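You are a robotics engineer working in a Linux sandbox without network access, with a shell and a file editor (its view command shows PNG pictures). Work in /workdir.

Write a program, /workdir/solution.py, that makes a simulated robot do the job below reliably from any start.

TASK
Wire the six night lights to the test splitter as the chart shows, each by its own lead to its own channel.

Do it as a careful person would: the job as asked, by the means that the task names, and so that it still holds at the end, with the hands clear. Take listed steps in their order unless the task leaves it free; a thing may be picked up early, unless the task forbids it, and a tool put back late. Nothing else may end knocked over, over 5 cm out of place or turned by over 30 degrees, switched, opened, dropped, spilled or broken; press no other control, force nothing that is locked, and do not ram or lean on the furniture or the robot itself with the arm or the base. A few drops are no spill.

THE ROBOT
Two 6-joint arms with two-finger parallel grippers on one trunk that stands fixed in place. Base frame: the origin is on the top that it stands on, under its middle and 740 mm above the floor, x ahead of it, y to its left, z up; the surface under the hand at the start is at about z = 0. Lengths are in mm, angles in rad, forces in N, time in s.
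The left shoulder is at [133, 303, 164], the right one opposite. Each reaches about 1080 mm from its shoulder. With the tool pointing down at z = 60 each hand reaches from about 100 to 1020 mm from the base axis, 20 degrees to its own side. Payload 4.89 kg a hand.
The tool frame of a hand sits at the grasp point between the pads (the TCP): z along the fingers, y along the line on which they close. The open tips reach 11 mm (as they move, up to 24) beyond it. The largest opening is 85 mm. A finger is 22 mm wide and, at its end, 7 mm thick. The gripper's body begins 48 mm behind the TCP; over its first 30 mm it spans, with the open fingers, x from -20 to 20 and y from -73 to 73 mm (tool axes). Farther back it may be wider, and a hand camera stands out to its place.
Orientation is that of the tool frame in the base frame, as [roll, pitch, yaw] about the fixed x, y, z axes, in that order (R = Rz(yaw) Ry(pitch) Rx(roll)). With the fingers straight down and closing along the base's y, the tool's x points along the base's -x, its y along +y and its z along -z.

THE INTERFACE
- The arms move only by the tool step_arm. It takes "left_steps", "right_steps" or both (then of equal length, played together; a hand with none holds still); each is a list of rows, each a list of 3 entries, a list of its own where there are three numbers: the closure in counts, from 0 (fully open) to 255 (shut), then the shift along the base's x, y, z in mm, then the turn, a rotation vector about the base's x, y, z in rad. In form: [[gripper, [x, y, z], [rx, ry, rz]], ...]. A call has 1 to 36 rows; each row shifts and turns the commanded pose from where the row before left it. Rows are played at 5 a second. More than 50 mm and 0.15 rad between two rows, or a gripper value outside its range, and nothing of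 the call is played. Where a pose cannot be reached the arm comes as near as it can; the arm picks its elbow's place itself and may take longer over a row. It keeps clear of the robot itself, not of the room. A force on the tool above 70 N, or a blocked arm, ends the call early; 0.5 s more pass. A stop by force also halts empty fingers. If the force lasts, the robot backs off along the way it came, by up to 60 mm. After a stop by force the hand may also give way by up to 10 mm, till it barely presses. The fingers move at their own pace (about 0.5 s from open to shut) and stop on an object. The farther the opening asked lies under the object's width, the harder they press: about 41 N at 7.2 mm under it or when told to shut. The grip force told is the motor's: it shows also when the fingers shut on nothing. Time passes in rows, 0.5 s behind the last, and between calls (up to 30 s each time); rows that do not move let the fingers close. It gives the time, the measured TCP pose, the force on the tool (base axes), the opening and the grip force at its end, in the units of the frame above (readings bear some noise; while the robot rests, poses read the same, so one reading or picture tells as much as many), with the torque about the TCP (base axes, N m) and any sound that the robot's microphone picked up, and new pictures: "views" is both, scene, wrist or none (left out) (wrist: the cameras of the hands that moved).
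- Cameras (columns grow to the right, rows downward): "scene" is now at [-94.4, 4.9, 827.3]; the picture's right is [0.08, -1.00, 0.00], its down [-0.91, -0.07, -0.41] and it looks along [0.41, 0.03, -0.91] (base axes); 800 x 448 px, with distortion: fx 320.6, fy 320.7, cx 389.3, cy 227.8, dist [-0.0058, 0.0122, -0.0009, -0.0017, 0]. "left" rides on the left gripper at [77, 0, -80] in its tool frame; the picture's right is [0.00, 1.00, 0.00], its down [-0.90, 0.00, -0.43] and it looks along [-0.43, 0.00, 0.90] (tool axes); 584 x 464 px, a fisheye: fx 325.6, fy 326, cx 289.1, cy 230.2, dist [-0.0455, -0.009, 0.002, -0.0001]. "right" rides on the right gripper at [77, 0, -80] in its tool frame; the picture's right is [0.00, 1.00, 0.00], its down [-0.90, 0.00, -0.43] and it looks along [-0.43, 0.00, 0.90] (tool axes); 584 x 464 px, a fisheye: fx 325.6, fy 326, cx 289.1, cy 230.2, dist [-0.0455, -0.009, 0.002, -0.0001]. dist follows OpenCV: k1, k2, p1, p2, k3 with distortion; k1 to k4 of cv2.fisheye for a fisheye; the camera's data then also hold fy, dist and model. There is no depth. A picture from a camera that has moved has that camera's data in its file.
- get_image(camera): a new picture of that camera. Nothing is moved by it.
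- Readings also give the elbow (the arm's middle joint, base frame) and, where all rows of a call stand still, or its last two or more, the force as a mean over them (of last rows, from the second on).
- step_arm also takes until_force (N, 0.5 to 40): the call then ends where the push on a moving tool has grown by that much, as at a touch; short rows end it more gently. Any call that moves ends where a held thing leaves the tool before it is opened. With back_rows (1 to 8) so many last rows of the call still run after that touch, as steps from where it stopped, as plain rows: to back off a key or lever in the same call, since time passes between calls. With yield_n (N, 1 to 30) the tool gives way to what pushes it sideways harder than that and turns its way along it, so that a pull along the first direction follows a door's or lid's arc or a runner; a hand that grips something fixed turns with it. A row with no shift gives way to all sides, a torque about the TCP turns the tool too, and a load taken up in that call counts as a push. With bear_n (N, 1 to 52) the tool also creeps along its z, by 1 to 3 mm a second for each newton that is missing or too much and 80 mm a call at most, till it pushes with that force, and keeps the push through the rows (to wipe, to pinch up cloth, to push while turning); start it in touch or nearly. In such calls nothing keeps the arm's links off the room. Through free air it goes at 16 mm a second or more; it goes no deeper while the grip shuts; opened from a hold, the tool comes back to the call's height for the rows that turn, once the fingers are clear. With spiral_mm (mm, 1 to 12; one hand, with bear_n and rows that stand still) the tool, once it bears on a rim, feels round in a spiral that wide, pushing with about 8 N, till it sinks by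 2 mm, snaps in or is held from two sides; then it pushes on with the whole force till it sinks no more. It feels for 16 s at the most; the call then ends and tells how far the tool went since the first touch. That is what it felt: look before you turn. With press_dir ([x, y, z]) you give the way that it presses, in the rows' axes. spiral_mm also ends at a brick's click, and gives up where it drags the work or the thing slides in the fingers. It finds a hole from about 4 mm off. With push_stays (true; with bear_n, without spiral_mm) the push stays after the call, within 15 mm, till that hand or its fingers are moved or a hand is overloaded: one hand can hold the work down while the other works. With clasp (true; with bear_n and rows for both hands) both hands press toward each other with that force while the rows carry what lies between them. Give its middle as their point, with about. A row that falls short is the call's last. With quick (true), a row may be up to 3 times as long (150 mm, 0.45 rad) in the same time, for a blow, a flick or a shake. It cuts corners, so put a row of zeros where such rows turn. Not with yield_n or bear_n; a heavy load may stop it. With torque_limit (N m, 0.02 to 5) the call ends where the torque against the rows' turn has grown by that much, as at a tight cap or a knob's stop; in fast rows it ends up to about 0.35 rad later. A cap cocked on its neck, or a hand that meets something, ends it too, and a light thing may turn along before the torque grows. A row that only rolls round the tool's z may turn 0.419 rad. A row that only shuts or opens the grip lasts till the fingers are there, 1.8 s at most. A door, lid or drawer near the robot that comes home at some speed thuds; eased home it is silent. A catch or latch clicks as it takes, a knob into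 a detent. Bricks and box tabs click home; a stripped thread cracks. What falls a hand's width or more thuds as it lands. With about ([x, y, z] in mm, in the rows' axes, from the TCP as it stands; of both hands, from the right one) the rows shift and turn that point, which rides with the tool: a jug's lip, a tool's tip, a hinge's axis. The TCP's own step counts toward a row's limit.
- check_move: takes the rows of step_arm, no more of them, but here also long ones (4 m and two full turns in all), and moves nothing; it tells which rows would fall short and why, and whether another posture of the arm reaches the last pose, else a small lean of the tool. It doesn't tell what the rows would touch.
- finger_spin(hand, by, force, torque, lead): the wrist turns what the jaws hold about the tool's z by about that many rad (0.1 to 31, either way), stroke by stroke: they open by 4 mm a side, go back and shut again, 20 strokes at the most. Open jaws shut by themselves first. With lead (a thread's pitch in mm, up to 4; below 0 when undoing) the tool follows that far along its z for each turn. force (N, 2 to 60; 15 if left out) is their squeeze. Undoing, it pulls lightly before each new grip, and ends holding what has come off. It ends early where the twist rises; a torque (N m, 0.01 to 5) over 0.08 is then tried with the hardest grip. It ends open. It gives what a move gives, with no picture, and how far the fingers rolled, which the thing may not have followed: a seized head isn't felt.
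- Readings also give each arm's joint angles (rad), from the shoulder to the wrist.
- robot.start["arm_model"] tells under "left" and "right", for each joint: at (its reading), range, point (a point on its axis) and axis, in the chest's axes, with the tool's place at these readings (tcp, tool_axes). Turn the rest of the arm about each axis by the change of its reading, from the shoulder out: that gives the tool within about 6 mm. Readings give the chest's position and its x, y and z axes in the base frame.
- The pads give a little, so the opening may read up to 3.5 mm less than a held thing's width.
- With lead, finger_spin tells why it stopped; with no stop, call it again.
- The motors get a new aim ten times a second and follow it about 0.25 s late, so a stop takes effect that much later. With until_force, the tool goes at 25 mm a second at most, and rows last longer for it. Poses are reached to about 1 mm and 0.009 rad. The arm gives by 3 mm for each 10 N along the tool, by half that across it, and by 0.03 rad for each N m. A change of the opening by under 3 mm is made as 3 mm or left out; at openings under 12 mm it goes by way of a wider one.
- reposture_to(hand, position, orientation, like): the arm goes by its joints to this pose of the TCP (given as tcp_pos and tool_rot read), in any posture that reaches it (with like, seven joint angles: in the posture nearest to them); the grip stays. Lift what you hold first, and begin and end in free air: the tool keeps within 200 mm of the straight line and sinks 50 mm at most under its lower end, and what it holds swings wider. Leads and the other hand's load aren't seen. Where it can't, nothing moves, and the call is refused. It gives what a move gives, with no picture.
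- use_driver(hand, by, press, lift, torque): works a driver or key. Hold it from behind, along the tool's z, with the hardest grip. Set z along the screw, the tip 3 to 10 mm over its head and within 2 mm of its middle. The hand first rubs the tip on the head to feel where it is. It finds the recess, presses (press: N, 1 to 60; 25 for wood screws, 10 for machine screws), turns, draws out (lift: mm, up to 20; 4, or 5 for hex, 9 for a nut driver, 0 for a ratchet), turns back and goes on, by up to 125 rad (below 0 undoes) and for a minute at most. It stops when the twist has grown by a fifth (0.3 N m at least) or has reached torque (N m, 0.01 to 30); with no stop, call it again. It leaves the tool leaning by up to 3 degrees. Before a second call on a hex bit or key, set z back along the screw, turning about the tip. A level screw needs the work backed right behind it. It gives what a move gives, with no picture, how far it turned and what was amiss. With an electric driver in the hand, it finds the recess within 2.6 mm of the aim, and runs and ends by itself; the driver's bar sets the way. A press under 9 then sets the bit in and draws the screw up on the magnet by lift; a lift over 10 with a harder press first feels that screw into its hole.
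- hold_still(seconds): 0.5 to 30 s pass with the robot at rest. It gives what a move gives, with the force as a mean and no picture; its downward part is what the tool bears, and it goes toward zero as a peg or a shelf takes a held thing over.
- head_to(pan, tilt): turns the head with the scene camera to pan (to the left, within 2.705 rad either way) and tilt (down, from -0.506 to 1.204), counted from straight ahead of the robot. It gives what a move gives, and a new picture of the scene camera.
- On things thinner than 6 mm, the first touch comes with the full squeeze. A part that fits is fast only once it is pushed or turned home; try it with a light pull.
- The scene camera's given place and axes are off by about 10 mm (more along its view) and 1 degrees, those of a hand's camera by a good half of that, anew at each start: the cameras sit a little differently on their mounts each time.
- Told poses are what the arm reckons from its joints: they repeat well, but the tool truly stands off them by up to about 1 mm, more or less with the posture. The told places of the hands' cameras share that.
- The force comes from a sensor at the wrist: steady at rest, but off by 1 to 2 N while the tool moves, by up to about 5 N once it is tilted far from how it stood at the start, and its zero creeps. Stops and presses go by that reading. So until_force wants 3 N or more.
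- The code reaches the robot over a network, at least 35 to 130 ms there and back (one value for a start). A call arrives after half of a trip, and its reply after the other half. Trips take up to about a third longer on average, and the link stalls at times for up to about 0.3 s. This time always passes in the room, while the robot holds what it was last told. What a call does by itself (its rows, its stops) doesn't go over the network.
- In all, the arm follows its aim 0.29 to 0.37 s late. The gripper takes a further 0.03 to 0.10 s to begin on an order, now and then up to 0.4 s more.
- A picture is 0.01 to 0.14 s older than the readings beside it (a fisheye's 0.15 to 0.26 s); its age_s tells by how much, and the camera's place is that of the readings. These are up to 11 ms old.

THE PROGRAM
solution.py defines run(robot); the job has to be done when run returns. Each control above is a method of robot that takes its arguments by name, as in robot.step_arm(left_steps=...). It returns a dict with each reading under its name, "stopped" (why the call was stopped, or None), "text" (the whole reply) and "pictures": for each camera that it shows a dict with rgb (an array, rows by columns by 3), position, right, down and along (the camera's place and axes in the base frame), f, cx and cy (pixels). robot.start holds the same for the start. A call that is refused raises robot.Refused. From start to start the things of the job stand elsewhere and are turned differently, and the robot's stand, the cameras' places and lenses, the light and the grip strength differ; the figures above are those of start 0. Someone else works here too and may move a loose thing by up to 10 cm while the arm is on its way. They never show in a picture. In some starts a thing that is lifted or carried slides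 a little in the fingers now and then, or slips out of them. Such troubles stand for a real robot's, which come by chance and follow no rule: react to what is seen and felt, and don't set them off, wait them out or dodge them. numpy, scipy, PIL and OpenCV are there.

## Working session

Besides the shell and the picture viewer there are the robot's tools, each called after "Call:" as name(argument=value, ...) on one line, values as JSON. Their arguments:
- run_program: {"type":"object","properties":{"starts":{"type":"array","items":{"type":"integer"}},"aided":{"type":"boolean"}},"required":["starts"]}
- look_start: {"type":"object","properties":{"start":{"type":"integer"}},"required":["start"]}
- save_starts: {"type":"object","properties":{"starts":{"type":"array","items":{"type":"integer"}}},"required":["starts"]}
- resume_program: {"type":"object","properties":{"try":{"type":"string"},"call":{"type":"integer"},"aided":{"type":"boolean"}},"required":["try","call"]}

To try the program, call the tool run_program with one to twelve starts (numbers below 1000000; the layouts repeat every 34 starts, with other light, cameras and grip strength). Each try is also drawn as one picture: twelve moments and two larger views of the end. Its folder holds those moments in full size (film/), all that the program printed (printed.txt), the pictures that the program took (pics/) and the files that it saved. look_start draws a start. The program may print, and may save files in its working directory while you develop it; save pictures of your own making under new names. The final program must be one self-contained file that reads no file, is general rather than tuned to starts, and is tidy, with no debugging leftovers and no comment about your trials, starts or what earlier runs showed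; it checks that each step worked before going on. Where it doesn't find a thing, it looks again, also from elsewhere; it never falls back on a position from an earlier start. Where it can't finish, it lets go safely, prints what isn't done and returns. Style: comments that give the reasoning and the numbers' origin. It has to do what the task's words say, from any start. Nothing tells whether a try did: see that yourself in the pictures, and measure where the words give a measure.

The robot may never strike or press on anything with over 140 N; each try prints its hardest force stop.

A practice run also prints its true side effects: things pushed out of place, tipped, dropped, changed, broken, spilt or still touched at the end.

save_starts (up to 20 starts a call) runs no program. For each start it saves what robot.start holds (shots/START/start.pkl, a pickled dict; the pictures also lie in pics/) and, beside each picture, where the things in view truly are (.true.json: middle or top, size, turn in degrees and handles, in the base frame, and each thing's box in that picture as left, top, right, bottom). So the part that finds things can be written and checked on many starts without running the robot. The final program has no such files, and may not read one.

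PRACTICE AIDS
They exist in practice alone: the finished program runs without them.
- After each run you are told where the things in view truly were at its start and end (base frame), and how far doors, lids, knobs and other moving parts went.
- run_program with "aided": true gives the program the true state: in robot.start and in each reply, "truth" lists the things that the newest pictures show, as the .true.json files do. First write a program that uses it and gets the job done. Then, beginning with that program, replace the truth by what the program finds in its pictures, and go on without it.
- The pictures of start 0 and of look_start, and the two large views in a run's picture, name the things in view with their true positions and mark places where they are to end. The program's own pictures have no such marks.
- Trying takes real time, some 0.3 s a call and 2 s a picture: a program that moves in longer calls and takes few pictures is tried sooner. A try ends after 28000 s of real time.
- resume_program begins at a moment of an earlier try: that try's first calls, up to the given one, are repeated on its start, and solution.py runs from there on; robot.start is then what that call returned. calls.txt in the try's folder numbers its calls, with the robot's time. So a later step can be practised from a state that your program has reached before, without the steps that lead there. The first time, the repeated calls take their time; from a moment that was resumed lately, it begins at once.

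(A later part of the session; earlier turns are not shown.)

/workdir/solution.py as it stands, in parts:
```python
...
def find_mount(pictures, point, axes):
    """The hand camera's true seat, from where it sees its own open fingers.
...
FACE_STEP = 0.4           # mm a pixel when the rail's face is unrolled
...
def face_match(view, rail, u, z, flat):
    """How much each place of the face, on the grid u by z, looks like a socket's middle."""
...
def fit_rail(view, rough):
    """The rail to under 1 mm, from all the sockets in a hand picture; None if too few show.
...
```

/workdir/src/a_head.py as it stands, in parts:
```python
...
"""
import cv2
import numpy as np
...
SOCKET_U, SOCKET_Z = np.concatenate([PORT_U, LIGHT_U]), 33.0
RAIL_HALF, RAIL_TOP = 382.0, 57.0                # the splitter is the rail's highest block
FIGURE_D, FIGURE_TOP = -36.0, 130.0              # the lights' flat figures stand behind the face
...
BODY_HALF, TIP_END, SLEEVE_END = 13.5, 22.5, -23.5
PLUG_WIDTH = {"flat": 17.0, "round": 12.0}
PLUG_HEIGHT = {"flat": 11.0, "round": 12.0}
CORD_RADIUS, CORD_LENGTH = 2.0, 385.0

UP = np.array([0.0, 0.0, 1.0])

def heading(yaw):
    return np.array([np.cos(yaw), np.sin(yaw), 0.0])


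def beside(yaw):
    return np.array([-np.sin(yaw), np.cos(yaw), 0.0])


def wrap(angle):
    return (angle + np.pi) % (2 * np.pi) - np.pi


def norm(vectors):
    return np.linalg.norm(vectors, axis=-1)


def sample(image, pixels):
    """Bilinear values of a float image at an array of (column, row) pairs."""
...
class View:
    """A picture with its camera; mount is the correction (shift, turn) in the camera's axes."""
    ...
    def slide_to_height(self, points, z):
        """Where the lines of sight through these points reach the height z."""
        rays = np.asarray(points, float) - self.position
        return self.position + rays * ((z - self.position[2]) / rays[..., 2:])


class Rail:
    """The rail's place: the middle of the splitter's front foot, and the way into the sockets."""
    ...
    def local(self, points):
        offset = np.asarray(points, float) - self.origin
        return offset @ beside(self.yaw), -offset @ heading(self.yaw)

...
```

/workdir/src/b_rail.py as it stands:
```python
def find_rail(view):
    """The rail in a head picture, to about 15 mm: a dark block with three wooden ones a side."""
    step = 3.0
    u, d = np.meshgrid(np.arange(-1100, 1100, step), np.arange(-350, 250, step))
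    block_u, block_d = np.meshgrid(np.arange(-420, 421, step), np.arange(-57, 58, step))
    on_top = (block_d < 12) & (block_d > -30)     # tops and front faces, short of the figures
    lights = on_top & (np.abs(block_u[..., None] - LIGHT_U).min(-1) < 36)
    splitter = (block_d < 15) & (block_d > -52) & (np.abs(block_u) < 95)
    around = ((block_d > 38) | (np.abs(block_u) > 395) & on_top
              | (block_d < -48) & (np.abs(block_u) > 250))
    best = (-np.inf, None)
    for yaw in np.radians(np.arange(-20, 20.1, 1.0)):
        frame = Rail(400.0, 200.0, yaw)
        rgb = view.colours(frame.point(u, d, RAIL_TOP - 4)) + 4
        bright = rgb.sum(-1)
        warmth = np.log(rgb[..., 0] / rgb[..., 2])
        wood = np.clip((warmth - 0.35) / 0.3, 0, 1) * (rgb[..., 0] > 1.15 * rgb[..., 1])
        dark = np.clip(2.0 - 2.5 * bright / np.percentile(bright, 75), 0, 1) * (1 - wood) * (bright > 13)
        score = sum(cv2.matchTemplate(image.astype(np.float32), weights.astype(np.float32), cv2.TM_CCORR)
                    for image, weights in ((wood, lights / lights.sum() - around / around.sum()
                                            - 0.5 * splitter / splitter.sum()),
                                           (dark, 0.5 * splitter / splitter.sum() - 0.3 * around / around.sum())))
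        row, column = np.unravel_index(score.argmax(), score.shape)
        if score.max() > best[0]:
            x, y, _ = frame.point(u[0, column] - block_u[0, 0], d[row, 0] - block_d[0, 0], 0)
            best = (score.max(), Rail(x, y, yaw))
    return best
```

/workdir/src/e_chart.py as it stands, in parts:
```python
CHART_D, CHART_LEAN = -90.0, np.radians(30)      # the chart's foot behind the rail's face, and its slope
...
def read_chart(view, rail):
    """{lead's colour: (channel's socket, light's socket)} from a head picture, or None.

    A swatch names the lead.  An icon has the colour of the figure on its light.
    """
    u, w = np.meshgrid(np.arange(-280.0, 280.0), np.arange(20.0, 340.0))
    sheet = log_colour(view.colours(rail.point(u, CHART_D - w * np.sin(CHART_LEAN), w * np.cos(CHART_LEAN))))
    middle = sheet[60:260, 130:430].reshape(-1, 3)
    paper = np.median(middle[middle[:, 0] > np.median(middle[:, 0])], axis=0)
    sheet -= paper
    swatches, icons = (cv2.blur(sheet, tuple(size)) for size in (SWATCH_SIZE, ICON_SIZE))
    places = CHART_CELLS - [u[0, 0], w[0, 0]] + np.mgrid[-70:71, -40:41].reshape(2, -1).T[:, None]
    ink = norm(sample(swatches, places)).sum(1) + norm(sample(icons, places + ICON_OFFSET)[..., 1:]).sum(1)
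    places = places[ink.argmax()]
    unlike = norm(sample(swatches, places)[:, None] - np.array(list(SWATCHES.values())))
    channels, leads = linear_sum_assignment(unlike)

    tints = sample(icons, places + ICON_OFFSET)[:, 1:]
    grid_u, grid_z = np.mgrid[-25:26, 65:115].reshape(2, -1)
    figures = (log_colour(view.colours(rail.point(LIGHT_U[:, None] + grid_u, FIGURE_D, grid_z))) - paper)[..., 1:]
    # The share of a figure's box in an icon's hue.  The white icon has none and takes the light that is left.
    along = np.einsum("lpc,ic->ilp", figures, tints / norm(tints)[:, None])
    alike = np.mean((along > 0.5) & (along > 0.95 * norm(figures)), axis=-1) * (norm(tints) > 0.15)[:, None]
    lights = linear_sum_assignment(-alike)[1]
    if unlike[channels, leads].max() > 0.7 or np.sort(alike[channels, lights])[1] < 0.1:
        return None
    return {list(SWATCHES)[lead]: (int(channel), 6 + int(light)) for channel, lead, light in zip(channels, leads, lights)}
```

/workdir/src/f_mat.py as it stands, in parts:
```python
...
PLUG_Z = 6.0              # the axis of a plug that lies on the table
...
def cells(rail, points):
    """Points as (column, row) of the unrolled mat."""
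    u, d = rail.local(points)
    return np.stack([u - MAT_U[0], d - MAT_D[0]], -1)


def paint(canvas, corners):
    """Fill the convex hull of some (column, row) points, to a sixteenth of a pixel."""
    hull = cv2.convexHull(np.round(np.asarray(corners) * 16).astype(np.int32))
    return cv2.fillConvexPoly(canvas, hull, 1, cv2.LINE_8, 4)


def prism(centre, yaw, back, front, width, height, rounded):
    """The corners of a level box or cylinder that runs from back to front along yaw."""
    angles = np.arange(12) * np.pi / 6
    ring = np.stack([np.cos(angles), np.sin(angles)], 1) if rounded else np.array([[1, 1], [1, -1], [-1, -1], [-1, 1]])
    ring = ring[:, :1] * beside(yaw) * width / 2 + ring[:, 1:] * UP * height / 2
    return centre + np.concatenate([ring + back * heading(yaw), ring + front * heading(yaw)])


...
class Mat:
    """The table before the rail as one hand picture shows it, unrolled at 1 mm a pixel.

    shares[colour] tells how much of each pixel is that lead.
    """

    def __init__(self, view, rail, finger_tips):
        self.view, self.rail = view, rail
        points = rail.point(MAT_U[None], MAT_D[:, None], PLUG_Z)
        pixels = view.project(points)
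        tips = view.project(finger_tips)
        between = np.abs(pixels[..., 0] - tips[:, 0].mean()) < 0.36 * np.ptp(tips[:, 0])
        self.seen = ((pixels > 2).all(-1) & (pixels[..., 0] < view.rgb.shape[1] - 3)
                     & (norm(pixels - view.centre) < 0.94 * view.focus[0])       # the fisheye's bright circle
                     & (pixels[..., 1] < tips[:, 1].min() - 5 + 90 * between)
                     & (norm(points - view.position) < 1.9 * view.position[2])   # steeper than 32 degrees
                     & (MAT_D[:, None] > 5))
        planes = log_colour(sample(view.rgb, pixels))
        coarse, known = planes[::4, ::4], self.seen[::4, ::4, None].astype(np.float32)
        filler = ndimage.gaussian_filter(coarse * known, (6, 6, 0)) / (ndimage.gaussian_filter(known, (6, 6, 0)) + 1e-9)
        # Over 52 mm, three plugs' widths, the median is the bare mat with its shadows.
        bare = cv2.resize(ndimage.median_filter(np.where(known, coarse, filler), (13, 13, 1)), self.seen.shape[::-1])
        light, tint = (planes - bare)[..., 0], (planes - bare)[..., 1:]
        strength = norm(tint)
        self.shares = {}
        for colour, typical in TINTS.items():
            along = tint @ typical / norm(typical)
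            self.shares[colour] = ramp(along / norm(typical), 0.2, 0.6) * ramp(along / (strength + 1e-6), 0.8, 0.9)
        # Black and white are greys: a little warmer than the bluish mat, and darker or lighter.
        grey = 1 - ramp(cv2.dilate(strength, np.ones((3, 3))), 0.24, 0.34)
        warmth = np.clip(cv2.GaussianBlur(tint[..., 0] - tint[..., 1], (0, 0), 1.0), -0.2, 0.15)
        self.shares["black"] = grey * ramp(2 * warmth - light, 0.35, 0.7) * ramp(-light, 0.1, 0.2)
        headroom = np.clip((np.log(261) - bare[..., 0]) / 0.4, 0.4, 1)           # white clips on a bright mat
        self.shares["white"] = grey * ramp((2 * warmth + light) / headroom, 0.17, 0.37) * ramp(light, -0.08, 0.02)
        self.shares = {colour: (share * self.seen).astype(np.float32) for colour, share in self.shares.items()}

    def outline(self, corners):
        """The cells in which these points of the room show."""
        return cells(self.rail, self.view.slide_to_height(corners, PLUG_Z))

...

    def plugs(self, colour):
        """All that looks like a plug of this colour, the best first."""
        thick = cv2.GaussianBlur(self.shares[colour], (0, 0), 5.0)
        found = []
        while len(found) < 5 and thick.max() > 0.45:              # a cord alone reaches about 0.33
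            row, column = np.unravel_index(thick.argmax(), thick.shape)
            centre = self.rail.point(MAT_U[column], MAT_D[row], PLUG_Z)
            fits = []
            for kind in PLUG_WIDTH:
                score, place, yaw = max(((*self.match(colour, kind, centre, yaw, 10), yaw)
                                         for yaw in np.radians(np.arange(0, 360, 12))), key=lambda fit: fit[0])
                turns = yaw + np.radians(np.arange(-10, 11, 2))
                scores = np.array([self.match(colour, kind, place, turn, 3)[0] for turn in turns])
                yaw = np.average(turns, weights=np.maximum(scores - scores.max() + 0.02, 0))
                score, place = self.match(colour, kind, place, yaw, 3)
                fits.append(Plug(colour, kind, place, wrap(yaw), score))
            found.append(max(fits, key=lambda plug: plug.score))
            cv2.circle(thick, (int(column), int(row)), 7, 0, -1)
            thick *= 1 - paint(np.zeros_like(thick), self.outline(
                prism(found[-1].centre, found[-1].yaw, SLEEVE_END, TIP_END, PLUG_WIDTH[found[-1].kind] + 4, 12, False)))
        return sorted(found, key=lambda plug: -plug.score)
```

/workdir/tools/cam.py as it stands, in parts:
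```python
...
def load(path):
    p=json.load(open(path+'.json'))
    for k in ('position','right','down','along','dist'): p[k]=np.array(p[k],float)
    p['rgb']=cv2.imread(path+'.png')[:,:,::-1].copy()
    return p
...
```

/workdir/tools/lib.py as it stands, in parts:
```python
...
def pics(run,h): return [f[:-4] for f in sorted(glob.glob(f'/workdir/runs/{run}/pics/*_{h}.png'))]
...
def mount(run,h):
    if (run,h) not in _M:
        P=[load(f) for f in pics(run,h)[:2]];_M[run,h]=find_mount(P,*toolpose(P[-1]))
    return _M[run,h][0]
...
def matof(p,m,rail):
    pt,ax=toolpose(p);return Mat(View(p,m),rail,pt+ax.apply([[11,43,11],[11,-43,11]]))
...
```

```bash
cd /workdir; sed -i 's/unlike\[channels, leads\].max() > 0.7/unlike[channels, leads].max() > 0.9/' src/e_chart.py
python3 - <<'EOF'
s=open('/workdir/src/f_mat.py').read()
s=s.replace('''    shares[colour] tells how much of each pixel is that lead.
    """

    def __init__(self, view, rail, finger_tips):''','''    shares[colour] tells how much of each pixel is that lead.  What the picture doesn't show is
    taken from an earlier mat, if one is given.
    """

    def __init__(self, view, rail, finger_tips, earlier=None):''')
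s=s.replace('''        self.shares = {colour: (share * self.seen).astype(np.float32) for colour, share in self.shares.items()}
''','''        for colour, share in self.shares.items():
            self.shares[colour] = np.where(self.seen, share, earlier.shares[colour] if earlier else 0).astype(np.float32)
        self.known = self.seen | (earlier.known if earlier else False)
        # Anything under 3 mm wide is a halo or a shadow's edge, not a cord.
        self.clutter = cv2.morphologyEx(np.max(list(self.shares.values()), axis=0), cv2.MORPH_OPEN,
                                        cv2.getStructuringElement(cv2.MORPH_CROSS, (3, 3)))
''')
s=s.replace('''    def plugs(self, colour):
        """All that looks like a plug of this colour, the best first."""
        thick = cv2.GaussianBlur(self.shares[colour], (0, 0), 5.0)
        found = []
        while len(found) < 5 and thick.max() > 0.45:              # a cord alone reaches about 0.33
''','''    def plugs(self, colour, seated=()):
        """All that looks like a plug of this colour, the best first, but for those in these sockets."""
        thick = cv2.GaussianBlur(self.shares[colour], (0, 0), 5.0)
        for socket in seated:
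            thick *= 1 - paint(np.zeros_like(thick), self.outline(
                prism(self.rail.point(SOCKET_U[socket], 0, SOCKET_Z), self.rail.yaw, -42, 0, 22, 14, False)))
        found = []
        while len(found) < 5 and thick.max() > 0.45:              # a cord alone reaches about 0.33
''')
s=s.rstrip()+'''

    def cord(self, plug):
        """Points 5 mm apart down a plug's cord, each with the cord's yaw toward the plug."""
        soft = cv2.GaussianBlur(self.shares[plug.colour], (0, 0), 1.5)
        point, yaw, line = plug.centre + SLEEVE_END * heading(plug.yaw), plug.yaw, []
        turns = np.linspace(-0.7, 0.7, 29)
        for _ in range(36):
            # Looking 12 mm ahead bridges the gap where another cord lies across.
            rays = point - np.arange(2, 13, 2)[:, None, None] * [heading(yaw + turn) for turn in turns]
            strength = sample(soft, cells(self.rail, rays)).mean(0) - 0.1 * np.abs(turns)
            if strength.max() < 0.15:
                break
            yaw += turns[strength.argmax()]
            point = point - 5 * heading(yaw)
            line.append(self.view.slide_to_height(point, CORD_RADIUS))
        return [(point, np.arctan2(*(before - after)[1::-1])) for before, point, after in zip(line, line[2:], line[4:])]

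    def in_the_way(self, point, yaw, width, opening):
        """The area of lead under two fingers that come down beside a thing, and close on it."""
        along, across = np.mgrid[-FINGER_HALF - 1:FINGER_HALF + 1.1, width / 2 + 2.5:opening / 2 + FINGER_THICK + 1.1]
        return sum(np.sum(sample(self.clutter, cells(self.rail, point + along[..., None] * heading(yaw)
                                                     + side * across[..., None] * beside(yaw))) > 0.5)
                   for side in (1, -1))


'''
open('/workdir/src/f_mat.py','w').write(s)
s=open('/workdir/src/a_head.py').read()
s=s.replace('''UP = np.array''','''# The fingers.  Nearly shut, their tips reach farthest beyond the TCP.
FINGER_HALF, FINGER_THICK, FINGER_REACH, FULL_OPENING = 11.0, 7.0, 23.7, 85.0

UP = np.array''')
open('/workdir/src/a_head.py','w').write(s)
EOF
cat > src/m_arm.py <<'EOF'
ROW_SHIFT, ROW_TURN, MAX_ROWS = 48.0, 0.14, 36   # just under what one call of step_arm takes
SETTLE_ROWS = 2           # a hand picture is 0.2 s old, and the arm 0.3 s late
# From the arm model: the wrist is 242 mm behind the TCP and runs 134 mm beside the plane of two
# links that reach 817 mm together, and 100 mm beyond their end.
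WRIST_BACK, WRIST_OFFSET, LINKS, WRIST_BEYOND, SHOULDER_Z = 242.0, 134.0, 817.0, 100.0, 164.0
KEEP_OFF_BASE = 290.0     # check_move has the wrist meet the shoulder from about 260 mm inward
PARK_RADIUS, PARK_Z = 450.0, 380.0               # the fingers then pass over the 300 mm high charts
PARK_AZIMUTH = {"left": np.radians(140), "right": np.radians(-60)}


class Setback(Exception):
    """A step didn't go as planned."""


def tool_axes(yaw, tilt):
    """Fingers down and the camera behind a plug that points along yaw; tilt leans the hand back."""
    return Rotation.from_euler("yz", [np.pi - tilt, yaw])


def pose(point, yaw, tilt=0.0):
    return np.array([*point, yaw, tilt])


def at_height(target, z):
    return pose([*target[:2], z], *target[3:])


class Arm:
    def __init__(self, robot, hand):
        self.robot, self.hand = robot, hand
        self.base = np.array([*robot.start["arm_model"][hand]["point"][0][:2], 0.0])
        self.grip, self.parked, self.heard = 0, False, []
        self.mount, self.mount_fit, self.finger_pictures = np.zeros(6), 0.0, [robot.start["pictures"][hand]]
        self.read(robot.start)

    def read(self, reply):
        self.reply = reply
        self.point = np.array(reply[self.hand + "_tcp_pos"], float)
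        self.axes = Rotation.from_euler("xyz", reply[self.hand + "_tool_rot"])
        self.force = np.array(reply[self.hand + "_ft_force"], float)
        self.width = reply[self.hand + "_width"]
        self.heard += [sound for sound in ("snap", "pop") if sound in str(reply.get("heard"))]

    def view(self):
        """The last picture.  Those with open fingers also serve to find the camera's seat."""
        picture = self.reply["pictures"][self.hand]
        if self.mount_fit < 0.85 and self.width > FULL_OPENING - 1:
            self.finger_pictures.append(picture)
            self.mount, self.mount_fit = find_mount(self.finger_pictures, self.point, self.axes)
        return View(picture, self.mount)

    def finger_tips(self):
        return self.point + self.axes.apply([[FINGER_HALF, side * FULL_OPENING / 2, 11] for side in (1, -1)])

    def swing(self, point):
        """The azimuth of the arm's links when the tool is at this point."""
        x, y = point[:2] - self.base[:2]
        return np.arctan2(y, x) + np.sign(self.base[1]) * np.arcsin(min(WRIST_OFFSET / np.hypot(x, y), 1))

    def unwind(self, target):
        """The same pose, with the yaw that lies within the wrist's half turn either way."""
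        swing = self.swing(target)
        return pose(target[:3], swing + wrap(target[3] - swing), target[4])

    def pose(self):
        ahead = self.axes.apply([-1, 0, 0])
        return self.unwind(pose(self.point, np.arctan2(ahead[1], ahead[0]), np.arcsin(ahead[2])))

    def may_reach(self, target, margin=0.0):
        """A quick guess from the arm's build, which also holds while it is parked."""
        wrist = target[:3] + WRIST_BACK * (np.cos(target[4]) * UP - np.sin(target[4]) * heading(target[3]))
        radius = norm(wrist[:2] - self.base[:2])
        stretch = np.hypot(np.sqrt(max(radius ** 2 - WRIST_OFFSET ** 2, 0)) - WRIST_BEYOND, wrist[2] - SHOULDER_Z)
        other_base = min(norm(point[:2] - self.base[:2] * [1, -1]) for point in (wrist, target))
        return radius > KEEP_OFF_BASE - 30 + margin and stretch < LINKS - 5 - margin and other_base > 120 + 2 * margin

    def can_reach(self, *targets):
        rows = self.rows(self.path(targets, 4 * ROW_SHIFT, 5 * ROW_TURN))
        return "fall short" not in self.robot.check_move(**{self.hand + "_steps": rows[:MAX_ROWS]})["text"]

    def path(self, targets, step, turn=ROW_TURN):
        """Poses a row apart, on straight lines that bend only to keep off the arm's own base."""
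        poses = [self.pose()]
        for target in map(self.unwind, targets):
            line = np.linspace(poses[-1], target, 200)
            outward = line[:, :2] - self.base[:2]
            radius = norm(outward)
            least = np.minimum(KEEP_OFF_BASE, np.linspace(radius[0], radius[-1], 200))
            if norm(outward[-1] - outward[0]) > ROW_SHIFT:
                line[:, :2] = self.base[:2] + outward * np.maximum(least / radius, 1)[:, None]
            change = np.diff(line, axis=0)
            cost = np.maximum(norm(change[:, :3]) / step, norm(change[:, 3:]) / turn) + 1e-9
            cost = np.concatenate([[0], np.cumsum(cost)])
            marks = np.linspace(0, cost[-1], int(cost[-1]) + 2)[1:]
            poses.extend(np.column_stack([np.interp(marks, cost, column) for column in line.T]))
        return poses[1:]

    def rows(self, poses):
        """Rows from the measured pose.  Every move here ends unloaded, so that is the commanded one too."""
        points = np.array([self.point] + [target[:3] for target in poses])
        axes = [self.axes] + [tool_axes(*target[3:]) for target in poses]
        return [[self.grip, shift.tolist(), (after * before.inv()).as_rotvec().tolist()]
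                for shift, before, after in zip(np.diff(points, axis=0), axes, axes[1:])]

    def play(self, rows, look=False, **options):
        self.read(self.robot.step_arm(**{self.hand + "_steps": rows}, views="wrist" if look else "none", **options))

    def move(self, *targets, step=ROW_SHIFT, look=False):
        """Go through the targets in free air."""
        poses = self.path(targets, step)
        rows = self.rows(poses + poses[-1:] * SETTLE_ROWS * look)
        for first in range(0, len(rows), MAX_ROWS):
            self.play(rows[first:first + MAX_ROWS], look and first + MAX_ROWS >= len(rows))
            if self.reply["stopped"]:
                raise Setback(f"the {self.hand} arm was stopped: {self.reply['stopped']}")
        if norm(self.point - targets[-1][:3]) > 8:
            raise Setback(f"the {self.hand} arm fell short of its aim")

    def feel(self, target, force, step, **options):
        """Go toward the target till the push has grown by force; True if it has."""
        self.play(self.rows(self.path([target], step))[:MAX_ROWS], until_force=force, **options)
        return bool(self.reply["stopped"])

    def set_opening(self, opening):
        """The opening that the fingers take during the next move."""
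        self.grip = int(round(255 * (1 - opening / FULL_OPENING)))

    def work_fingers(self, opening, look=False):
        self.set_opening(opening)
        self.play([[self.grip, [0, 0, 0], [0, 0, 0]]] * 2, look)

    def around(self, azimuth):
        """Poses at parking height on a circle about the arm's base, from here to that azimuth."""
        x, y = self.point[:2] - self.base[:2]
        start = np.arctan2(y, x)
        points = [self.base + PARK_RADIUS * heading(angle) + PARK_Z * UP
                  for angle in np.linspace(start, azimuth, int(abs(azimuth - start) / 0.6) + 2)[1:]]
        return [pose(point, self.swing(point)) for point in points]

    def park(self):
        """Out of the other arm's way and the head's view."""
        if not self.parked:
            outward = (self.point - self.base) * [1, 1, 0]
            # A stretched arm has to draw in as it rises, a folded one to open out.
            point = self.base + outward * np.clip(norm(outward), KEEP_OFF_BASE, 720) / norm(outward) + PARK_Z * UP
            self.move(pose(point, self.pose()[3]), *self.around(PARK_AZIMUTH[self.hand]))
            self.parked = True

    def way_to(self, target):
        """The poses that lead to a target over the table, also from parking."""
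        x, y = target[:2] - self.base[:2]
        return (self.around(np.arctan2(y, x))[:-1] if self.parked else []) + [target]


EOF
cat > src/n_holds.py <<'EOF'
HOVER_Z, CARRY_Z = 110.0, 90.0                   # the hand's wide parts then clear the figures
SEATED_LENGTH = 2 * BODY_HALF + 10               # what stands out of a socket, with the sleeve
# Pads 2.5 mm behind a plug's middle stay 5 mm off the face when it is home.  The other places,
# and the narrower gap, are for getting round a cord.
GRIP_SHIFTS, GRIP_GAPS = (-2.5, -6.0, -9.0, -0.5), (4.0, 2.5)
TILTS = np.radians([0, 12, 24, -12, -24])


def hand_outline(opening):
    """Points on the underside of the fingers, their links, the gripper's body and the camera."""
    half, points = opening / 2, []
    reach = FINGER_REACH if opening < 40 else 11
    for x, y, z in ((11, half + 7, reach), (11, half + 13, reach - 14), (11, half + 18, reach - 37),
                    (19.5, half + 14, reach - 39), (13.5, half + 32, reach - 45), (20, 73, -48), (45, 45, -80)):
        points += [[across * x, side * y, z] for across in (-1, 0, 1) for side in (-1, -0.5, 0.5, 1)]
    return np.array(points + [[x, y, -62] for x in (55, 100) for y in (-25, 0, 25)])


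def is_clear(rail, seated, target, opening):
    """Whether the hand in this pose keeps 3 mm off the rail and all that stands on and by it."""
    points = target[:3] + tool_axes(*target[3:]).apply(hand_outline(opening))
    u, d = rail.local(points)
    heights = [np.where(d < 5, 17, -9),                                        # the rail's board
               np.where(d < 3, np.where(np.abs(u) < 103, RAIL_TOP, 49), -9),   # splitter, lights' bases
               np.where((d < FIGURE_D + 10) & (np.abs(u) > 100), FIGURE_TOP, -9),
               np.where(d < CHART_D + 10, 1.7 * (CHART_D + 20 - d), -9),
               np.where(u < -RAIL_HALF - 10, 70, -9)]                          # someone else's work
    heights += [np.where((np.abs(u - SOCKET_U[socket]) < 12) & (d < SEATED_LENGTH + 15), SOCKET_Z + 6, -9)
                for socket in seated]
    return bool(np.all(points[:, 2] > np.max(heights, axis=0) + 3))


class Hold:
    """A way to take a lead: by a plug's body or by its cord, at a point that lies along yaw."""

    def __init__(self, arm, plug, point, yaw, tilt, width, opening):
        self.arm, self.plug, self.point, self.width, self.opening = arm, plug, point, width, opening
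        self.by_cord, self.direct, self.cost = width == 2 * CORD_RADIUS, False, 0.0
        # The pads' lowest corner ends 1.8 mm over the table; for a cord, on it.
        z = (-1.0 if self.by_cord else 1.8) + FINGER_REACH * np.cos(tilt) + 9 * abs(np.sin(tilt))
        self.pose = pose(point + (z - point[2]) * (UP - np.tan(tilt) * heading(yaw)), yaw, tilt)
        # A leaning hand looks from along its fingers, so that the plug stays in the picture's middle.
        self.hover = pose(self.pose[:3] + (HOVER_Z - z) * (UP - np.tan(tilt) * heading(yaw)), yaw, tilt)

    def socket_pose(self, rail, socket, gap):
        """Roughly where the hand is when the plug's tip is gap before the socket."""
        return pose(rail.point(SOCKET_U[socket], gap + TIP_END + 2.5 + 20 * np.tan(self.pose[4]),
                               self.pose[2] + SOCKET_Z - PLUG_Z), rail.yaw, self.pose[4])


def find_holds(arms, mat, seated, plug, socket):
    """Every way to take this plug that has room for the hand, with a cost.

    Cheapest is a direct hold, with which the plug can go straight into its socket.  The others
    only serve to lay it somewhere better.
    """
    width = PLUG_WIDTH[plug.kind]
    spots = [(plug.centre + shift * heading(plug.yaw), plug.yaw, width, width + 2 * gap, 0.4 * rank + 0.3 * (4 - gap))
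             for rank, shift in enumerate(GRIP_SHIFTS) for gap in GRIP_GAPS]
    spots += [(point, yaw, 2 * CORD_RADIUS, 14.0, 20 + 0.3 * rank) for rank, (point, yaw) in enumerate(mat.cord(plug))]
    holds = []
    for point, yaw, width, opening, cost in spots:
        # A fingertip may graze a cord, but not come down on its whole 4 mm width.
        covered = mat.in_the_way(point, yaw, width, opening)
        if covered > 12:
            continue
        for turn, tilt, arm in itertools.product((0, np.pi), TILTS, arms):
            hold = Hold(arm, plug, point, yaw + turn, tilt, width, opening)
            if not (arm.may_reach(hold.pose) and arm.may_reach(hold.hover)
                    and is_clear(mat.rail, seated, hold.pose, opening)
                    and is_clear(mat.rail, seated, hold.hover, FULL_OPENING)):
                continue
            hold.direct = (not hold.by_cord and turn == 0 and tilt >= 0
                           and all(arm.may_reach(hold.socket_pose(mat.rail, socket, gap)) for gap in (30, -15)))
            hold.cost = (cost + 0.1 * covered + 10 * (not hold.direct) + 5 * abs(tilt) + 2 * arm.parked
                         + 0.2 * turn)
            holds.append(hold)
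    return holds


def better_places(arms, mat, seated, hold, anchor):
    """Shifts that lay a held lead's plug in the open and within reach, the best first.

    anchor is the socket that holds the lead's other end, or None.
    """
    room = ndimage.distance_transform_edt((mat.clutter < 0.5) & mat.known).astype(np.float32)
    plug, choices = hold.plug, []
    for x, y in itertools.product(range(-180, 181, 15), repeat=2):
        shift = np.array([x, y, 0.0])
        place, target = plug.centre + shift, hold.pose + [x, y, 0, 0, 0]
        u, d = mat.rail.local(place)
        if not (norm(shift) > 35 and 70 < d < 300 and abs(u) < RAIL_HALF - 40 and hold.arm.may_reach(target, 10)
                and is_clear(mat.rail, seated, target, hold.opening + 20)):
            continue
        # A cord pulls, but it pushes only close behind the sleeve.
        pull = hold.point - plug.centre
        if norm(pull) > 50 and shift @ pull < 0.5 * norm(shift) * norm(pull):
            continue
        if anchor is not None and norm(target[:3] - mat.rail.point(SOCKET_U[anchor], SEATED_LENGTH, 0)) > (
                CORD_LENGTH - 60 - norm(pull)):
            continue
        upright = pose(place + 20 * UP, plug.yaw)
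        choices.append((norm(shift) / 60 - min(sample(room, cells(mat.rail, place)), 36) / 6
                        + 4 * (not arms[0].may_reach(upright, 25)) + 4 * (not any(arm.may_reach(upright, 35) for arm in arms))
                        + 3 * (not is_clear(mat.rail, seated, upright, 70)), shift))
    return [shift for _, shift in sorted(choices, key=lambda choice: choice[0])]


def loop_line(rail, sockets):
    """About where a lead lies once both ends are in: half an ellipse of the cord's length."""
    ends = SOCKET_U[list(sockets)]
    half = max(np.ptp(ends) / 2, 45)              # the stiff cord bends no tighter
    depth = np.sqrt(2 * (CORD_LENGTH / np.pi) ** 2 - half ** 2)
    angles = np.linspace(0, np.pi, 40)
    return rail.point(ends.mean() + half * np.cos(angles), SEATED_LENGTH + depth * np.sin(angles), PLUG_Z)


EOF
cat > src/p_job.py <<'EOF'
KINDS = ("flat", "round")  # the flat plug goes first: a round one may roll over without harm
PLUG_SCORE = 0.55          # plugs score 0.7 to 0.9, crossing cords up to 0.45
STAGE_GAP, TRAVEL = 18.0, TIP_END - BODY_HALF    # from 18 mm off, the socket shows past the held plug
MAX_TRIES = 45


class Job:
    def __init__(self, robot):
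        self.robot = robot
        self.arms = [Arm(robot, "left"), Arm(robot, "right")]
        self.rail, self.chart = None, {}
        self.seated, self.last_seen, self.tries = set(), {}, collections.Counter()

    def socket(self, colour, kind):
        return self.chart[colour][KINDS.index(kind)]

    def loose(self, colour):
        return [kind for kind in KINDS if self.socket(colour, kind) not in self.seated]

    def unfinished(self):
        return [colour for colour in self.chart if self.loose(colour)]

    def look_from(self, arm, target):
        """Take this arm's open hand to a pose, the other arm parked, for a picture; None if it can't go."""
        for other in self.arms:
            if other is not arm:
                other.park()
        way = arm.way_to(target)
        if not arm.can_reach(*way):
            return None
        arm.set_opening(FULL_OPENING)
        arm.parked = False
        arm.move(*way, look=True)
        return arm.view()

    def get_bearings(self):
        """Read the chart and find the rail with the head, then measure the rail with a hand."""
        for arm in self.arms:
            arm.park()
        for pan, tilt in ((0.45, 1.05), (0.0, 1.05), (0.8, 0.95), (-0.4, 1.05)):
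            view = View(self.robot.head_to(pan=pan, tilt=tilt)["pictures"]["scene"])
            rough = find_rail(view)
            self.chart = self.chart or read_chart(view, rough) or {}
            if not self.chart:
                continue
            # Leaning back, the hand sees the sockets past its fingertips from well before the face.
            for u, arm in itertools.product((0, -90, -180, 120), self.arms[::-1]):
                target = pose(rough.point(u, 70, 115), rough.yaw, np.radians(20))
                close = arm.may_reach(target, 10) and self.look_from(arm, target)
                self.rail = close and fit_rail(close, rough)
                if self.rail:
                    return
        raise Setback("the rail and its chart weren't found")

    def find_plugs(self, mat, colour):
        """The loose plugs of one lead that this mat shows."""
        found = {}
        for plug in mat.plugs(colour, [socket for socket in self.chart[colour] if socket in self.seated]):
            if plug.score > PLUG_SCORE and plug.kind in self.loose(colour):
                found.setdefault(plug.kind, plug)
        self.last_seen.update({(colour, kind): plug for kind, plug in found.items()})
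        return list(found.values())

    def overviews(self, near):
        """Mats from high over the table, from near this u outward; each adds to the one before."""
        stations = [(abs(u - near) + 500 * arm.parked + 2 * (d - 100), arm,
                     pose(self.rail.point(u, d, 280), self.rail.yaw, np.radians(-15)))
                    for u, d in ((-200, 100), (-70, 100), (70, 100), (220, 100), (-150, 220), (150, 220))
                    for arm in self.arms]
        mat = None
        for _, arm, target in sorted(stations, key=lambda station: station[0]):
            view = arm.may_reach(target) and self.look_from(arm, target)
            if view:
                mat = Mat(view, self.rail, arm.finger_tips(), mat)
                yield mat

    def survey(self):
        """See all leads once, so that their order can be chosen."""
        for mat in itertools.islice(self.overviews(-70), 3):
            for colour in self.chart:
                if any((colour, kind) not in self.last_seen for kind in KINDS):
                    self.find_plugs(mat, colour)
            if len(self.last_seen) == 2 * len(self.chart):
                return

    def next_lead(self):
        """A half done lead first; else the one whose loop will cover least, and that others would cover most."""
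        todo = self.unfinished()

        def covers(colour, other):
            line = loop_line(self.rail, self.chart[colour])
            return sum(np.exp(-(norm(line - plug.centre).min() / 40) ** 2)
                       for (name, kind), plug in self.last_seen.items() if name == other and kind in self.loose(other))

        def cost(colour):
            return (sum(covers(colour, other) - covers(other, colour) for other in todo if other != colour)
                    + 10 * len(self.loose(colour)) + 30 * (self.tries[colour] // 7))

        return min(todo, key=cost)

    def locate(self, colour):
        """A fresh mat that shows a loose plug of this lead, and these plugs."""
        known = [self.last_seen[colour, kind] for kind in self.loose(colour) if (colour, kind) in self.last_seen]
        for mat in self.overviews(self.rail.local(known[0].centre)[0] if known else 200):
            plugs = self.find_plugs(mat, colour)
            if plugs:
                return mat, plugs
        raise Setback(f"no loose {colour} plug was seen")

    def choose_hold(self, mat, plugs):
        """The cheapest hold that its arm really reaches."""
        holds = []
        for plug in plugs:
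            for hold in find_holds(self.arms, mat, self.seated, plug, self.socket(plug.colour, plug.kind)):
                hold.cost += 3 * KINDS.index(plug.kind) - 0.5 * self.is_over(hold)
                holds.append(hold)
        for hold in sorted(holds, key=lambda hold: hold.cost)[:40]:
            arm, socket = hold.arm, self.socket(hold.plug.colour, hold.plug.kind)
            for other in self.arms:
                if other is not arm:
                    other.park()
            onward = [at_height(hold.pose, CARRY_Z), at_height(hold.socket_pose(self.rail, socket, 30), CARRY_Z),
                      hold.socket_pose(self.rail, socket, -15)] if hold.direct else []
            if arm.can_reach(*arm.way_to(hold.hover), hold.pose, *onward):
                return hold
        raise Setback(f"no hold on the {plugs[0].colour} lead is in reach")

    @staticmethod
    def is_over(hold):
        here = hold.arm.pose()
        return norm(here[:3] - hold.hover[:3]) < 25 and abs(wrap(here[3] - hold.hover[3])) < 0.4

    def advance(self, colour):
        """One step on this lead: put a plug in, or lay it where that can be done."""
        mat, plugs = self.locate(colour)
        # Someone may move the lead meanwhile, so a hold counts only once seen from right over it.
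        for _ in range(5):
            hold = self.choose_hold(mat, plugs)
            if self.is_over(hold):
                break
            view = self.look_from(hold.arm, hold.hover)
            mat = view and Mat(view, self.rail, hold.arm.finger_tips(), mat)
            plugs = mat and self.find_plugs(mat, colour)
            if not plugs:
                raise Setback(f"the {colour} lead isn't where it was")
        else:
            raise Setback(f"the {colour} lead looks different each time")
        if hold.direct:
            self.take(hold)
            self.plug_in(hold)
        else:
            self.relay(hold, mat)

    def take(self, hold):
        arm = hold.arm
        arm.set_opening(hold.opening)
        arm.move(at_height(hold.pose, HOVER_Z - 30), at_height(hold.pose, hold.pose[2] + 14), step=25)
        arm.feel(hold.pose, 6, 4)
        if arm.point[2] > hold.pose[2] + 3:
            raise Setback("a finger came down on something")
        arm.work_fingers(0, look=True)
        if abs(arm.width - hold.width) > 2:
            raise Setback(f"the fingers hold {arm.width} mm, not {hold.width}")

    def relay(self, hold, mat):
        """Take a lead and lay its plug down in a better place."""
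        arm = hold.arm
        anchor = next((socket for socket in self.chart[hold.plug.colour] if socket in self.seated), None)
        for shift in better_places(self.arms, mat, self.seated, hold, anchor)[:10]:
            target = hold.pose + [*shift, 0, 0]
            # A low tow draws the plug out from under a cord instead of lifting that too.
            low = hold.by_cord and all(is_clear(self.rail, self.seated, step, hold.opening + 10)
                                       for step in np.linspace(hold.pose, target, 12)[2:])
            height = hold.pose[2] + 18 if low else CARRY_Z
            way = [at_height(hold.pose, height), at_height(target, height), at_height(target, target[2] + 14)]
            if arm.can_reach(*way, target):
                break
        else:
            raise Setback("there is no better place for the plug")
        self.take(hold)
        arm.move(*way, step=20)
        hold.plug.centre = hold.plug.centre + shift
        self.set_down(arm, target)

    def set_down(self, arm, target):
        arm.feel(target, 5, 4)
        self.let_go(arm)

    def let_go(self, arm):
        """Open by 3 mm a side, which the next plug in the splitter leaves room for, and rise."""
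        if arm.grip == 255:
            arm.work_fingers(max(arm.width + 6, 12))
        if arm.point[2] < HOVER_Z - 5:
            arm.move(at_height(arm.pose(), HOVER_Z), step=30)

    def plug_in(self, hold):
        arm, plug, rail = hold.arm, hold.plug, self.rail
        socket, tilt, ahead = self.socket(plug.colour, plug.kind), hold.pose[4], heading(rail.yaw)
        # The tip in the tool frame.  Closing has put it midway between the pads.
        tip = arm.axes.inv().apply(plug.centre + TIP_END * heading(plug.yaw) + (PLUG_HEIGHT[plug.kind] / 2 - PLUG_Z) * UP
                                   - arm.point) * [1, 0, 1]

        def tip_at(point):
            return pose(point - tool_axes(rail.yaw, tilt).apply(tip), rail.yaw, tilt)

        def tip_from(point):
            return arm.point + arm.axes.apply(tip) - point

        mouth = rail.point(SOCKET_U[socket], 0, SOCKET_Z)
        stage = tip_at(mouth - STAGE_GAP * ahead)
        arm.move(at_height(hold.pose, CARRY_Z), at_height(tip_at(mouth - 30 * ahead), CARRY_Z), stage, step=35, look=True)
        if abs(arm.width - hold.width) > 2:
            raise Setback("the plug left the fingers")
        seen = find_socket(arm.view(), rail, socket, 6)
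        mouth = mouth if seen is None else seen
        arm.heard.clear()
        for side, up in ((0, 0), (0, 2), (0, -2), (1.2, 0), (-1.2, 0), (0, 4)):
            aim = mouth + side * beside(rail.yaw) + up * UP
            for _ in range(3):
                arm.move(tip_at(aim - 4 * ahead), step=10)
                miss = tip_from(aim)
                if abs(miss @ beside(rail.yaw)) < 0.3 and abs(miss[2]) < 0.5:
                    break
            for force in (12, 25, 40):
                arm.feel(arm.pose() + [*(30 * ahead), 0, 0], force, 1.5, yield_n=2)
                depth = tip_from(mouth) @ ahead
                if "snap" in arm.heard or depth < 3:
                    break
            if "snap" in arm.heard:
                self.seated.add(socket)
                self.let_go(arm)
                return
        arm.move(stage, at_height(stage, CARRY_Z), at_height(hold.pose, CARRY_Z), at_height(hold.pose, hold.pose[2] + 14), step=35)
        self.set_down(arm, hold.pose)
        raise Setback(f"the {plug.colour} {plug.kind} plug didn't go in")

    def work(self):
        self.get_bearings()
        self.survey()
        for _ in range(MAX_TRIES):
            if not self.unfinished():
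                break
            colour = self.next_lead()
            self.tries[colour] += 1
            try:
                self.advance(colour)
            except Setback as setback:
                print(f"Trying again: {setback}.")
                for arm in self.arms:
                    self.let_go(arm)


def run(robot):
    job = Job(robot)
    job.work()
    print("Not done:", job.unfinished())
EOF
sed -i 's/^import cv2$/import collections\nimport itertools\n\nimport cv2/' src/a_head.py
sed -i 's/    return best$/    return best[1]/' src/b_rail.py
cat > src/z_dev.py <<'EOF'


# ---------------------------------------------------------------- development wrapper
import sys as _sys, time as _time, re as _re, pickle as _pickle, traceback as _tb, builtins as _bi
_log = open('log.txt', 'w'); _T = {}; _clock = [0.0]; _n = [0]
np.set_printoptions(precision=2, suppress=True, linewidth=220)
def _L(*a): _bi.print(*a, file=_log, flush=True)
def print(*a, **k): _L('PRINT', *a); _bi.print(f'{_clock[0]:.0f}s', *a, **k)
def _fmt(x):
    if isinstance(x, Hold): return f"<{x.arm.hand} {x.plug.colour} {x.plug.kind} {'direct' if x.direct else 'cord' if x.by_cord else 'move'} at {x.pose[:3].round(1)} yaw {np.degrees(x.pose[3]):.0f} tilt {np.degrees(x.pose[4]):.0f} open {x.opening} shift {(x.point-x.plug.centre)@heading(x.plug.yaw):.1f} cost {x.cost:.1f}>"
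    if isinstance(x, Plug):
        t = _T.get(f'{x.colour} {x.kind} plug'); e = ''
        if t:
            d = x.centre - t['centre']; y = np.radians(t['yaw'] - 90); e = f" err[{d@heading(y):.1f},{d@beside(y):.1f},{np.degrees(wrap(x.yaw-y)):.0f}] z{t['centre'][2]:.0f}"
        return f"<{x.colour} {x.kind} {x.centre[:2].round()} {np.degrees(x.yaw):.0f} s{x.score:.2f}{e}>"
    if isinstance(x, Rail): return f'Rail({x.origin[0]:.2f},{x.origin[1]:.2f},{x.yaw:.5f})'
    if isinstance(x, Arm): return x.hand
    if isinstance(x, (Mat, View, Job)): return ''
    if isinstance(x, (list, tuple)): return '[' + ' '.join(map(_fmt, x[:6])) + ']'
    if isinstance(x, float): return f'{x:.2f}'
    return str(x).replace('\n', '')[:200]
def _wrap(owner, name, args=True):
    f = owner[name] if isinstance(owner, dict) else getattr(owner, name)
    def g(*a, **k):
        r = f(*a, **k); _L(f'   = {name}', ' '.join(map(_fmt, a)) if args else '', '->', _fmt(r)); return r
    if isinstance(owner, dict): owner[name] = g
    else: setattr(owner, name, g)
for _f in ('find_plugs', 'choose_hold', 'next_lead'): _wrap(Job, _f, False)
for _f in ('find_rail', 'fit_rail', 'read_chart', 'find_mount'): _wrap(globals(), _f, False)
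for _f in _re.findall(r'\w+', _EXTRA if '_EXTRA' in globals() else ''): pass
class _Spy:
    def __init__(self, robot): self._r = robot; self.start = robot.start; self.Refused = robot.Refused
    def __getattr__(self, name):
        f = getattr(self._r, name)
        def g(**k):
            fr = _sys._getframe(1); names = []; loc = {}
            while fr and len(names) < 5:
                names.append(fr.f_code.co_name)
                for v in ('hold', 'mouth', 'tip', 'seen', 'socket'):
                    if v in fr.f_locals and v not in loc: loc[v] = fr.f_locals[v]
                fr = fr.f_back
            r = f(**k); _n[0] += 1; _clock[0] = r.get('clock', _clock[0])
            for t in r.get('truth') or []: _T[t['name']] = t
            who = '<'.join(n for n in names if n not in ('play', 'g', 'work', 'run', '_run', 'advance', '<genexpr>'))
            if name == 'check_move':
                if 'fall short' in r['text']: _L(f'#{_n[0]} check', who, _re.search(r'\(row.*?;', r['text'] + '(row ?;').group(0))
                return r
            h = 'left' if 'left_steps' in k else 'right'
            p = np.array(r[h + '_tcp_pos']); R = Rotation.from_euler('xyz', r[h + '_tool_rot'])
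            s = f"#{_n[0]} {_clock[0]:.1f}s {who} {h[0]} {p} F{np.array(r[h+'_ft_force'])} w{r[h+'_width']}"
            if 'until_force' in k: s += f" uf{k['until_force']}"
            if r.get('stopped'): s += ' STOP' + ('' if 'as much as was asked' in r['stopped'] else ' !!' + r['stopped'])
            if 'out of reach' in r['text']: s += ' !!REACH ' + _re.search('out of reach.*', r['text']).group(0)[40:]
            if r.get('heard'): s += f" HEARD {r['heard']}"
            if 'mouth' in loc and 'tip' in loc and loc['mouth'] is not None and norm(p - loc['mouth']) < 80:
                s += f" tip{p + R.apply(loc['tip']) - loc['mouth']} rot{np.degrees((R * tool_axes(0, loc['hold'].pose[4]).inv()).as_rotvec()).round(1)}"
            if r.get('pictures'):
                s += ' PIC'
                if 'hold' in loc and r[h + '_width'] < 30:
                    pl = loc['hold'].plug; t = next((t for t in r.get('truth') or [] if t['name'] == f'{pl.colour} {pl.kind} plug'), None)
                    if t: s += f" inhand{R.inv().apply(t['centre'] - p).round(1)} tilt{t['tilt']}"
            _L(s); return r
        return g
_fs = find_socket
def find_socket(view, rail, socket, reach):
    r = _fs(view, rail, socket, reach)
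    if reach > 4:
        st = np.arange(-reach, reach, FACE_STEP)
        _L('   = find_socket', socket, None if r is None else (r - rail.point(SOCKET_U[socket], 0, SOCKET_Z))[:2], round(float(face_match(view, rail, SOCKET_U[socket] + st, SOCKET_Z + st, socket < 6).max()), 2))
    return r
_run = run
def run(robot):
    try: _run(_Spy(robot))
    except Exception: _L(_tb.format_exc()); raise
EOF
cat > tools/build.sh <<'EOF'
#!/bin/bash
cd /workdir
if [ "$1" = final ]; then cat src/[a-y]_*.py > solution.py; else cat src/[a-z]_*.py > solution.py; fi
python3 -m py_compile solution.py && (python3 -m pyflakes solution.py 2>/dev/null; wc -l solution.py); rm -rf __pycache__
EOF
chmod +x tools/build.sh; sed -i '/^for _f in _re.findall/d' src/z_dev.py; tools/build.sh
cat > /tmp/f.py <<'EOF'
exec(open('/workdir/tools/lib.py').read())
RA={s:Rail(*r) for s,r in pickle.load(open('v/RA.pkl','rb')).items()}
class Rb: pass
s=7;run=f'008_start{s}';rb=Rb();rb.start=pickle.load(open(f'shots/{s}/start.pkl','rb'))
J=Job(rb);J.rail=RA[s];J.chart={'blue':(0,8),'black':(1,6),'red':(2,7),'green':(3,11),'yellow':(4,9),'white':(5,10)}
M=matof(load(pics(run,'right')[2]),mount(run,'right'),RA[s])
for c in J.chart:
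    for p in J.find_plugs(M,c):
        t=time.time();H=sorted(find_holds(J.arms,M,set(),p,J.socket(c,p.kind)),key=lambda h:h.cost);h=H[0]
        t1=time.time();B=better_places(J.arms,M,set(),h,None)
        print(c,p.kind,p.centre,len(H),len(M.cord(p)),h.arm.hand,h.direct,h.by_cord,h.pose,round(h.cost,1),B[:1],round(t1-t,1),round(time.time()-t1,1))
print(J.next_lead())
EOF
python3 /tmp/f.py
```

```text
1075 solution.py
blue round [366.66 192.42   6.  ] 610 32 left True False [367.06 189.95  25.5    1.73   0.  ] 0.0 [array([-15.,  60.,   0.])] 0.2 0.1
blue flat [328.14 183.82   6.  ] 690 32 left True False [328.49 181.35  25.5    1.71   0.  ] 0.0 [array([-45., -15.,   0.])] 0.2 0.1
black round [377.42 449.05   6.  ] 100 32 left True False [378.87 447.01  25.5    2.19   0.  ] 0.0 [array([-15.,  45.,   0.])] 0.1 0.1
black flat [345.55 424.87   6.  ] 536 32 left True False [347.   422.84  25.5    2.19   0.  ] 0.0 [array([ -15., -105.,    0.])] 0.1 0.1
red flat [232.94 655.72   6.  ] 184 32 left True False [232.94 653.22  25.5    1.57   0.  ] 0.0 [array([90.,  0.,  0.])] 0.1 0.1
red round [273.23 655.7    6.  ] 182 32 left True False [273.19 653.2   25.5    1.55   0.  ] 0.0 [array([45.,  0.,  0.])] 0.1 0.1
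green round [391.7  593.34   6.  ] 89 32 left True False [392.17 590.89  25.5    1.76   0.  ] 0.0 [array([-30.,  60.,   0.])] 0.0 0.1
green flat [353.37 585.25   6.  ] 142 32 left True False [353.73 582.78  25.5    1.71   0.  ] 0.0 [array([ 0., 60.,  0.])] 0.0 0.1
yellow round [226.65 186.93   6.  ] 594 32 left True False [227.   180.94  25.5    1.63   0.  ] 0.4 [array([ 45., -30.,   0.])] 0.1 0.1
yellow flat [186.64 183.58   6.  ] 612 32 left True False [186.85 181.09  25.5    1.65   0.  ] 0.0 [array([ 90., -30.,   0.])] 0.1 0.1
white round [227.1  381.31   6.  ] 442 32 right True False [226.83 378.83  25.5    1.46   0.  ] 0.0 [array([105., -60.,   0.])] 0.1 0.1
white flat [187.45 386.57   6.  ] 342 32 right True False [187.18 384.08  25.5    1.46   0.  ] 0.0 [array([150., -45.,   0.])] 0.1 0.1
blue
```

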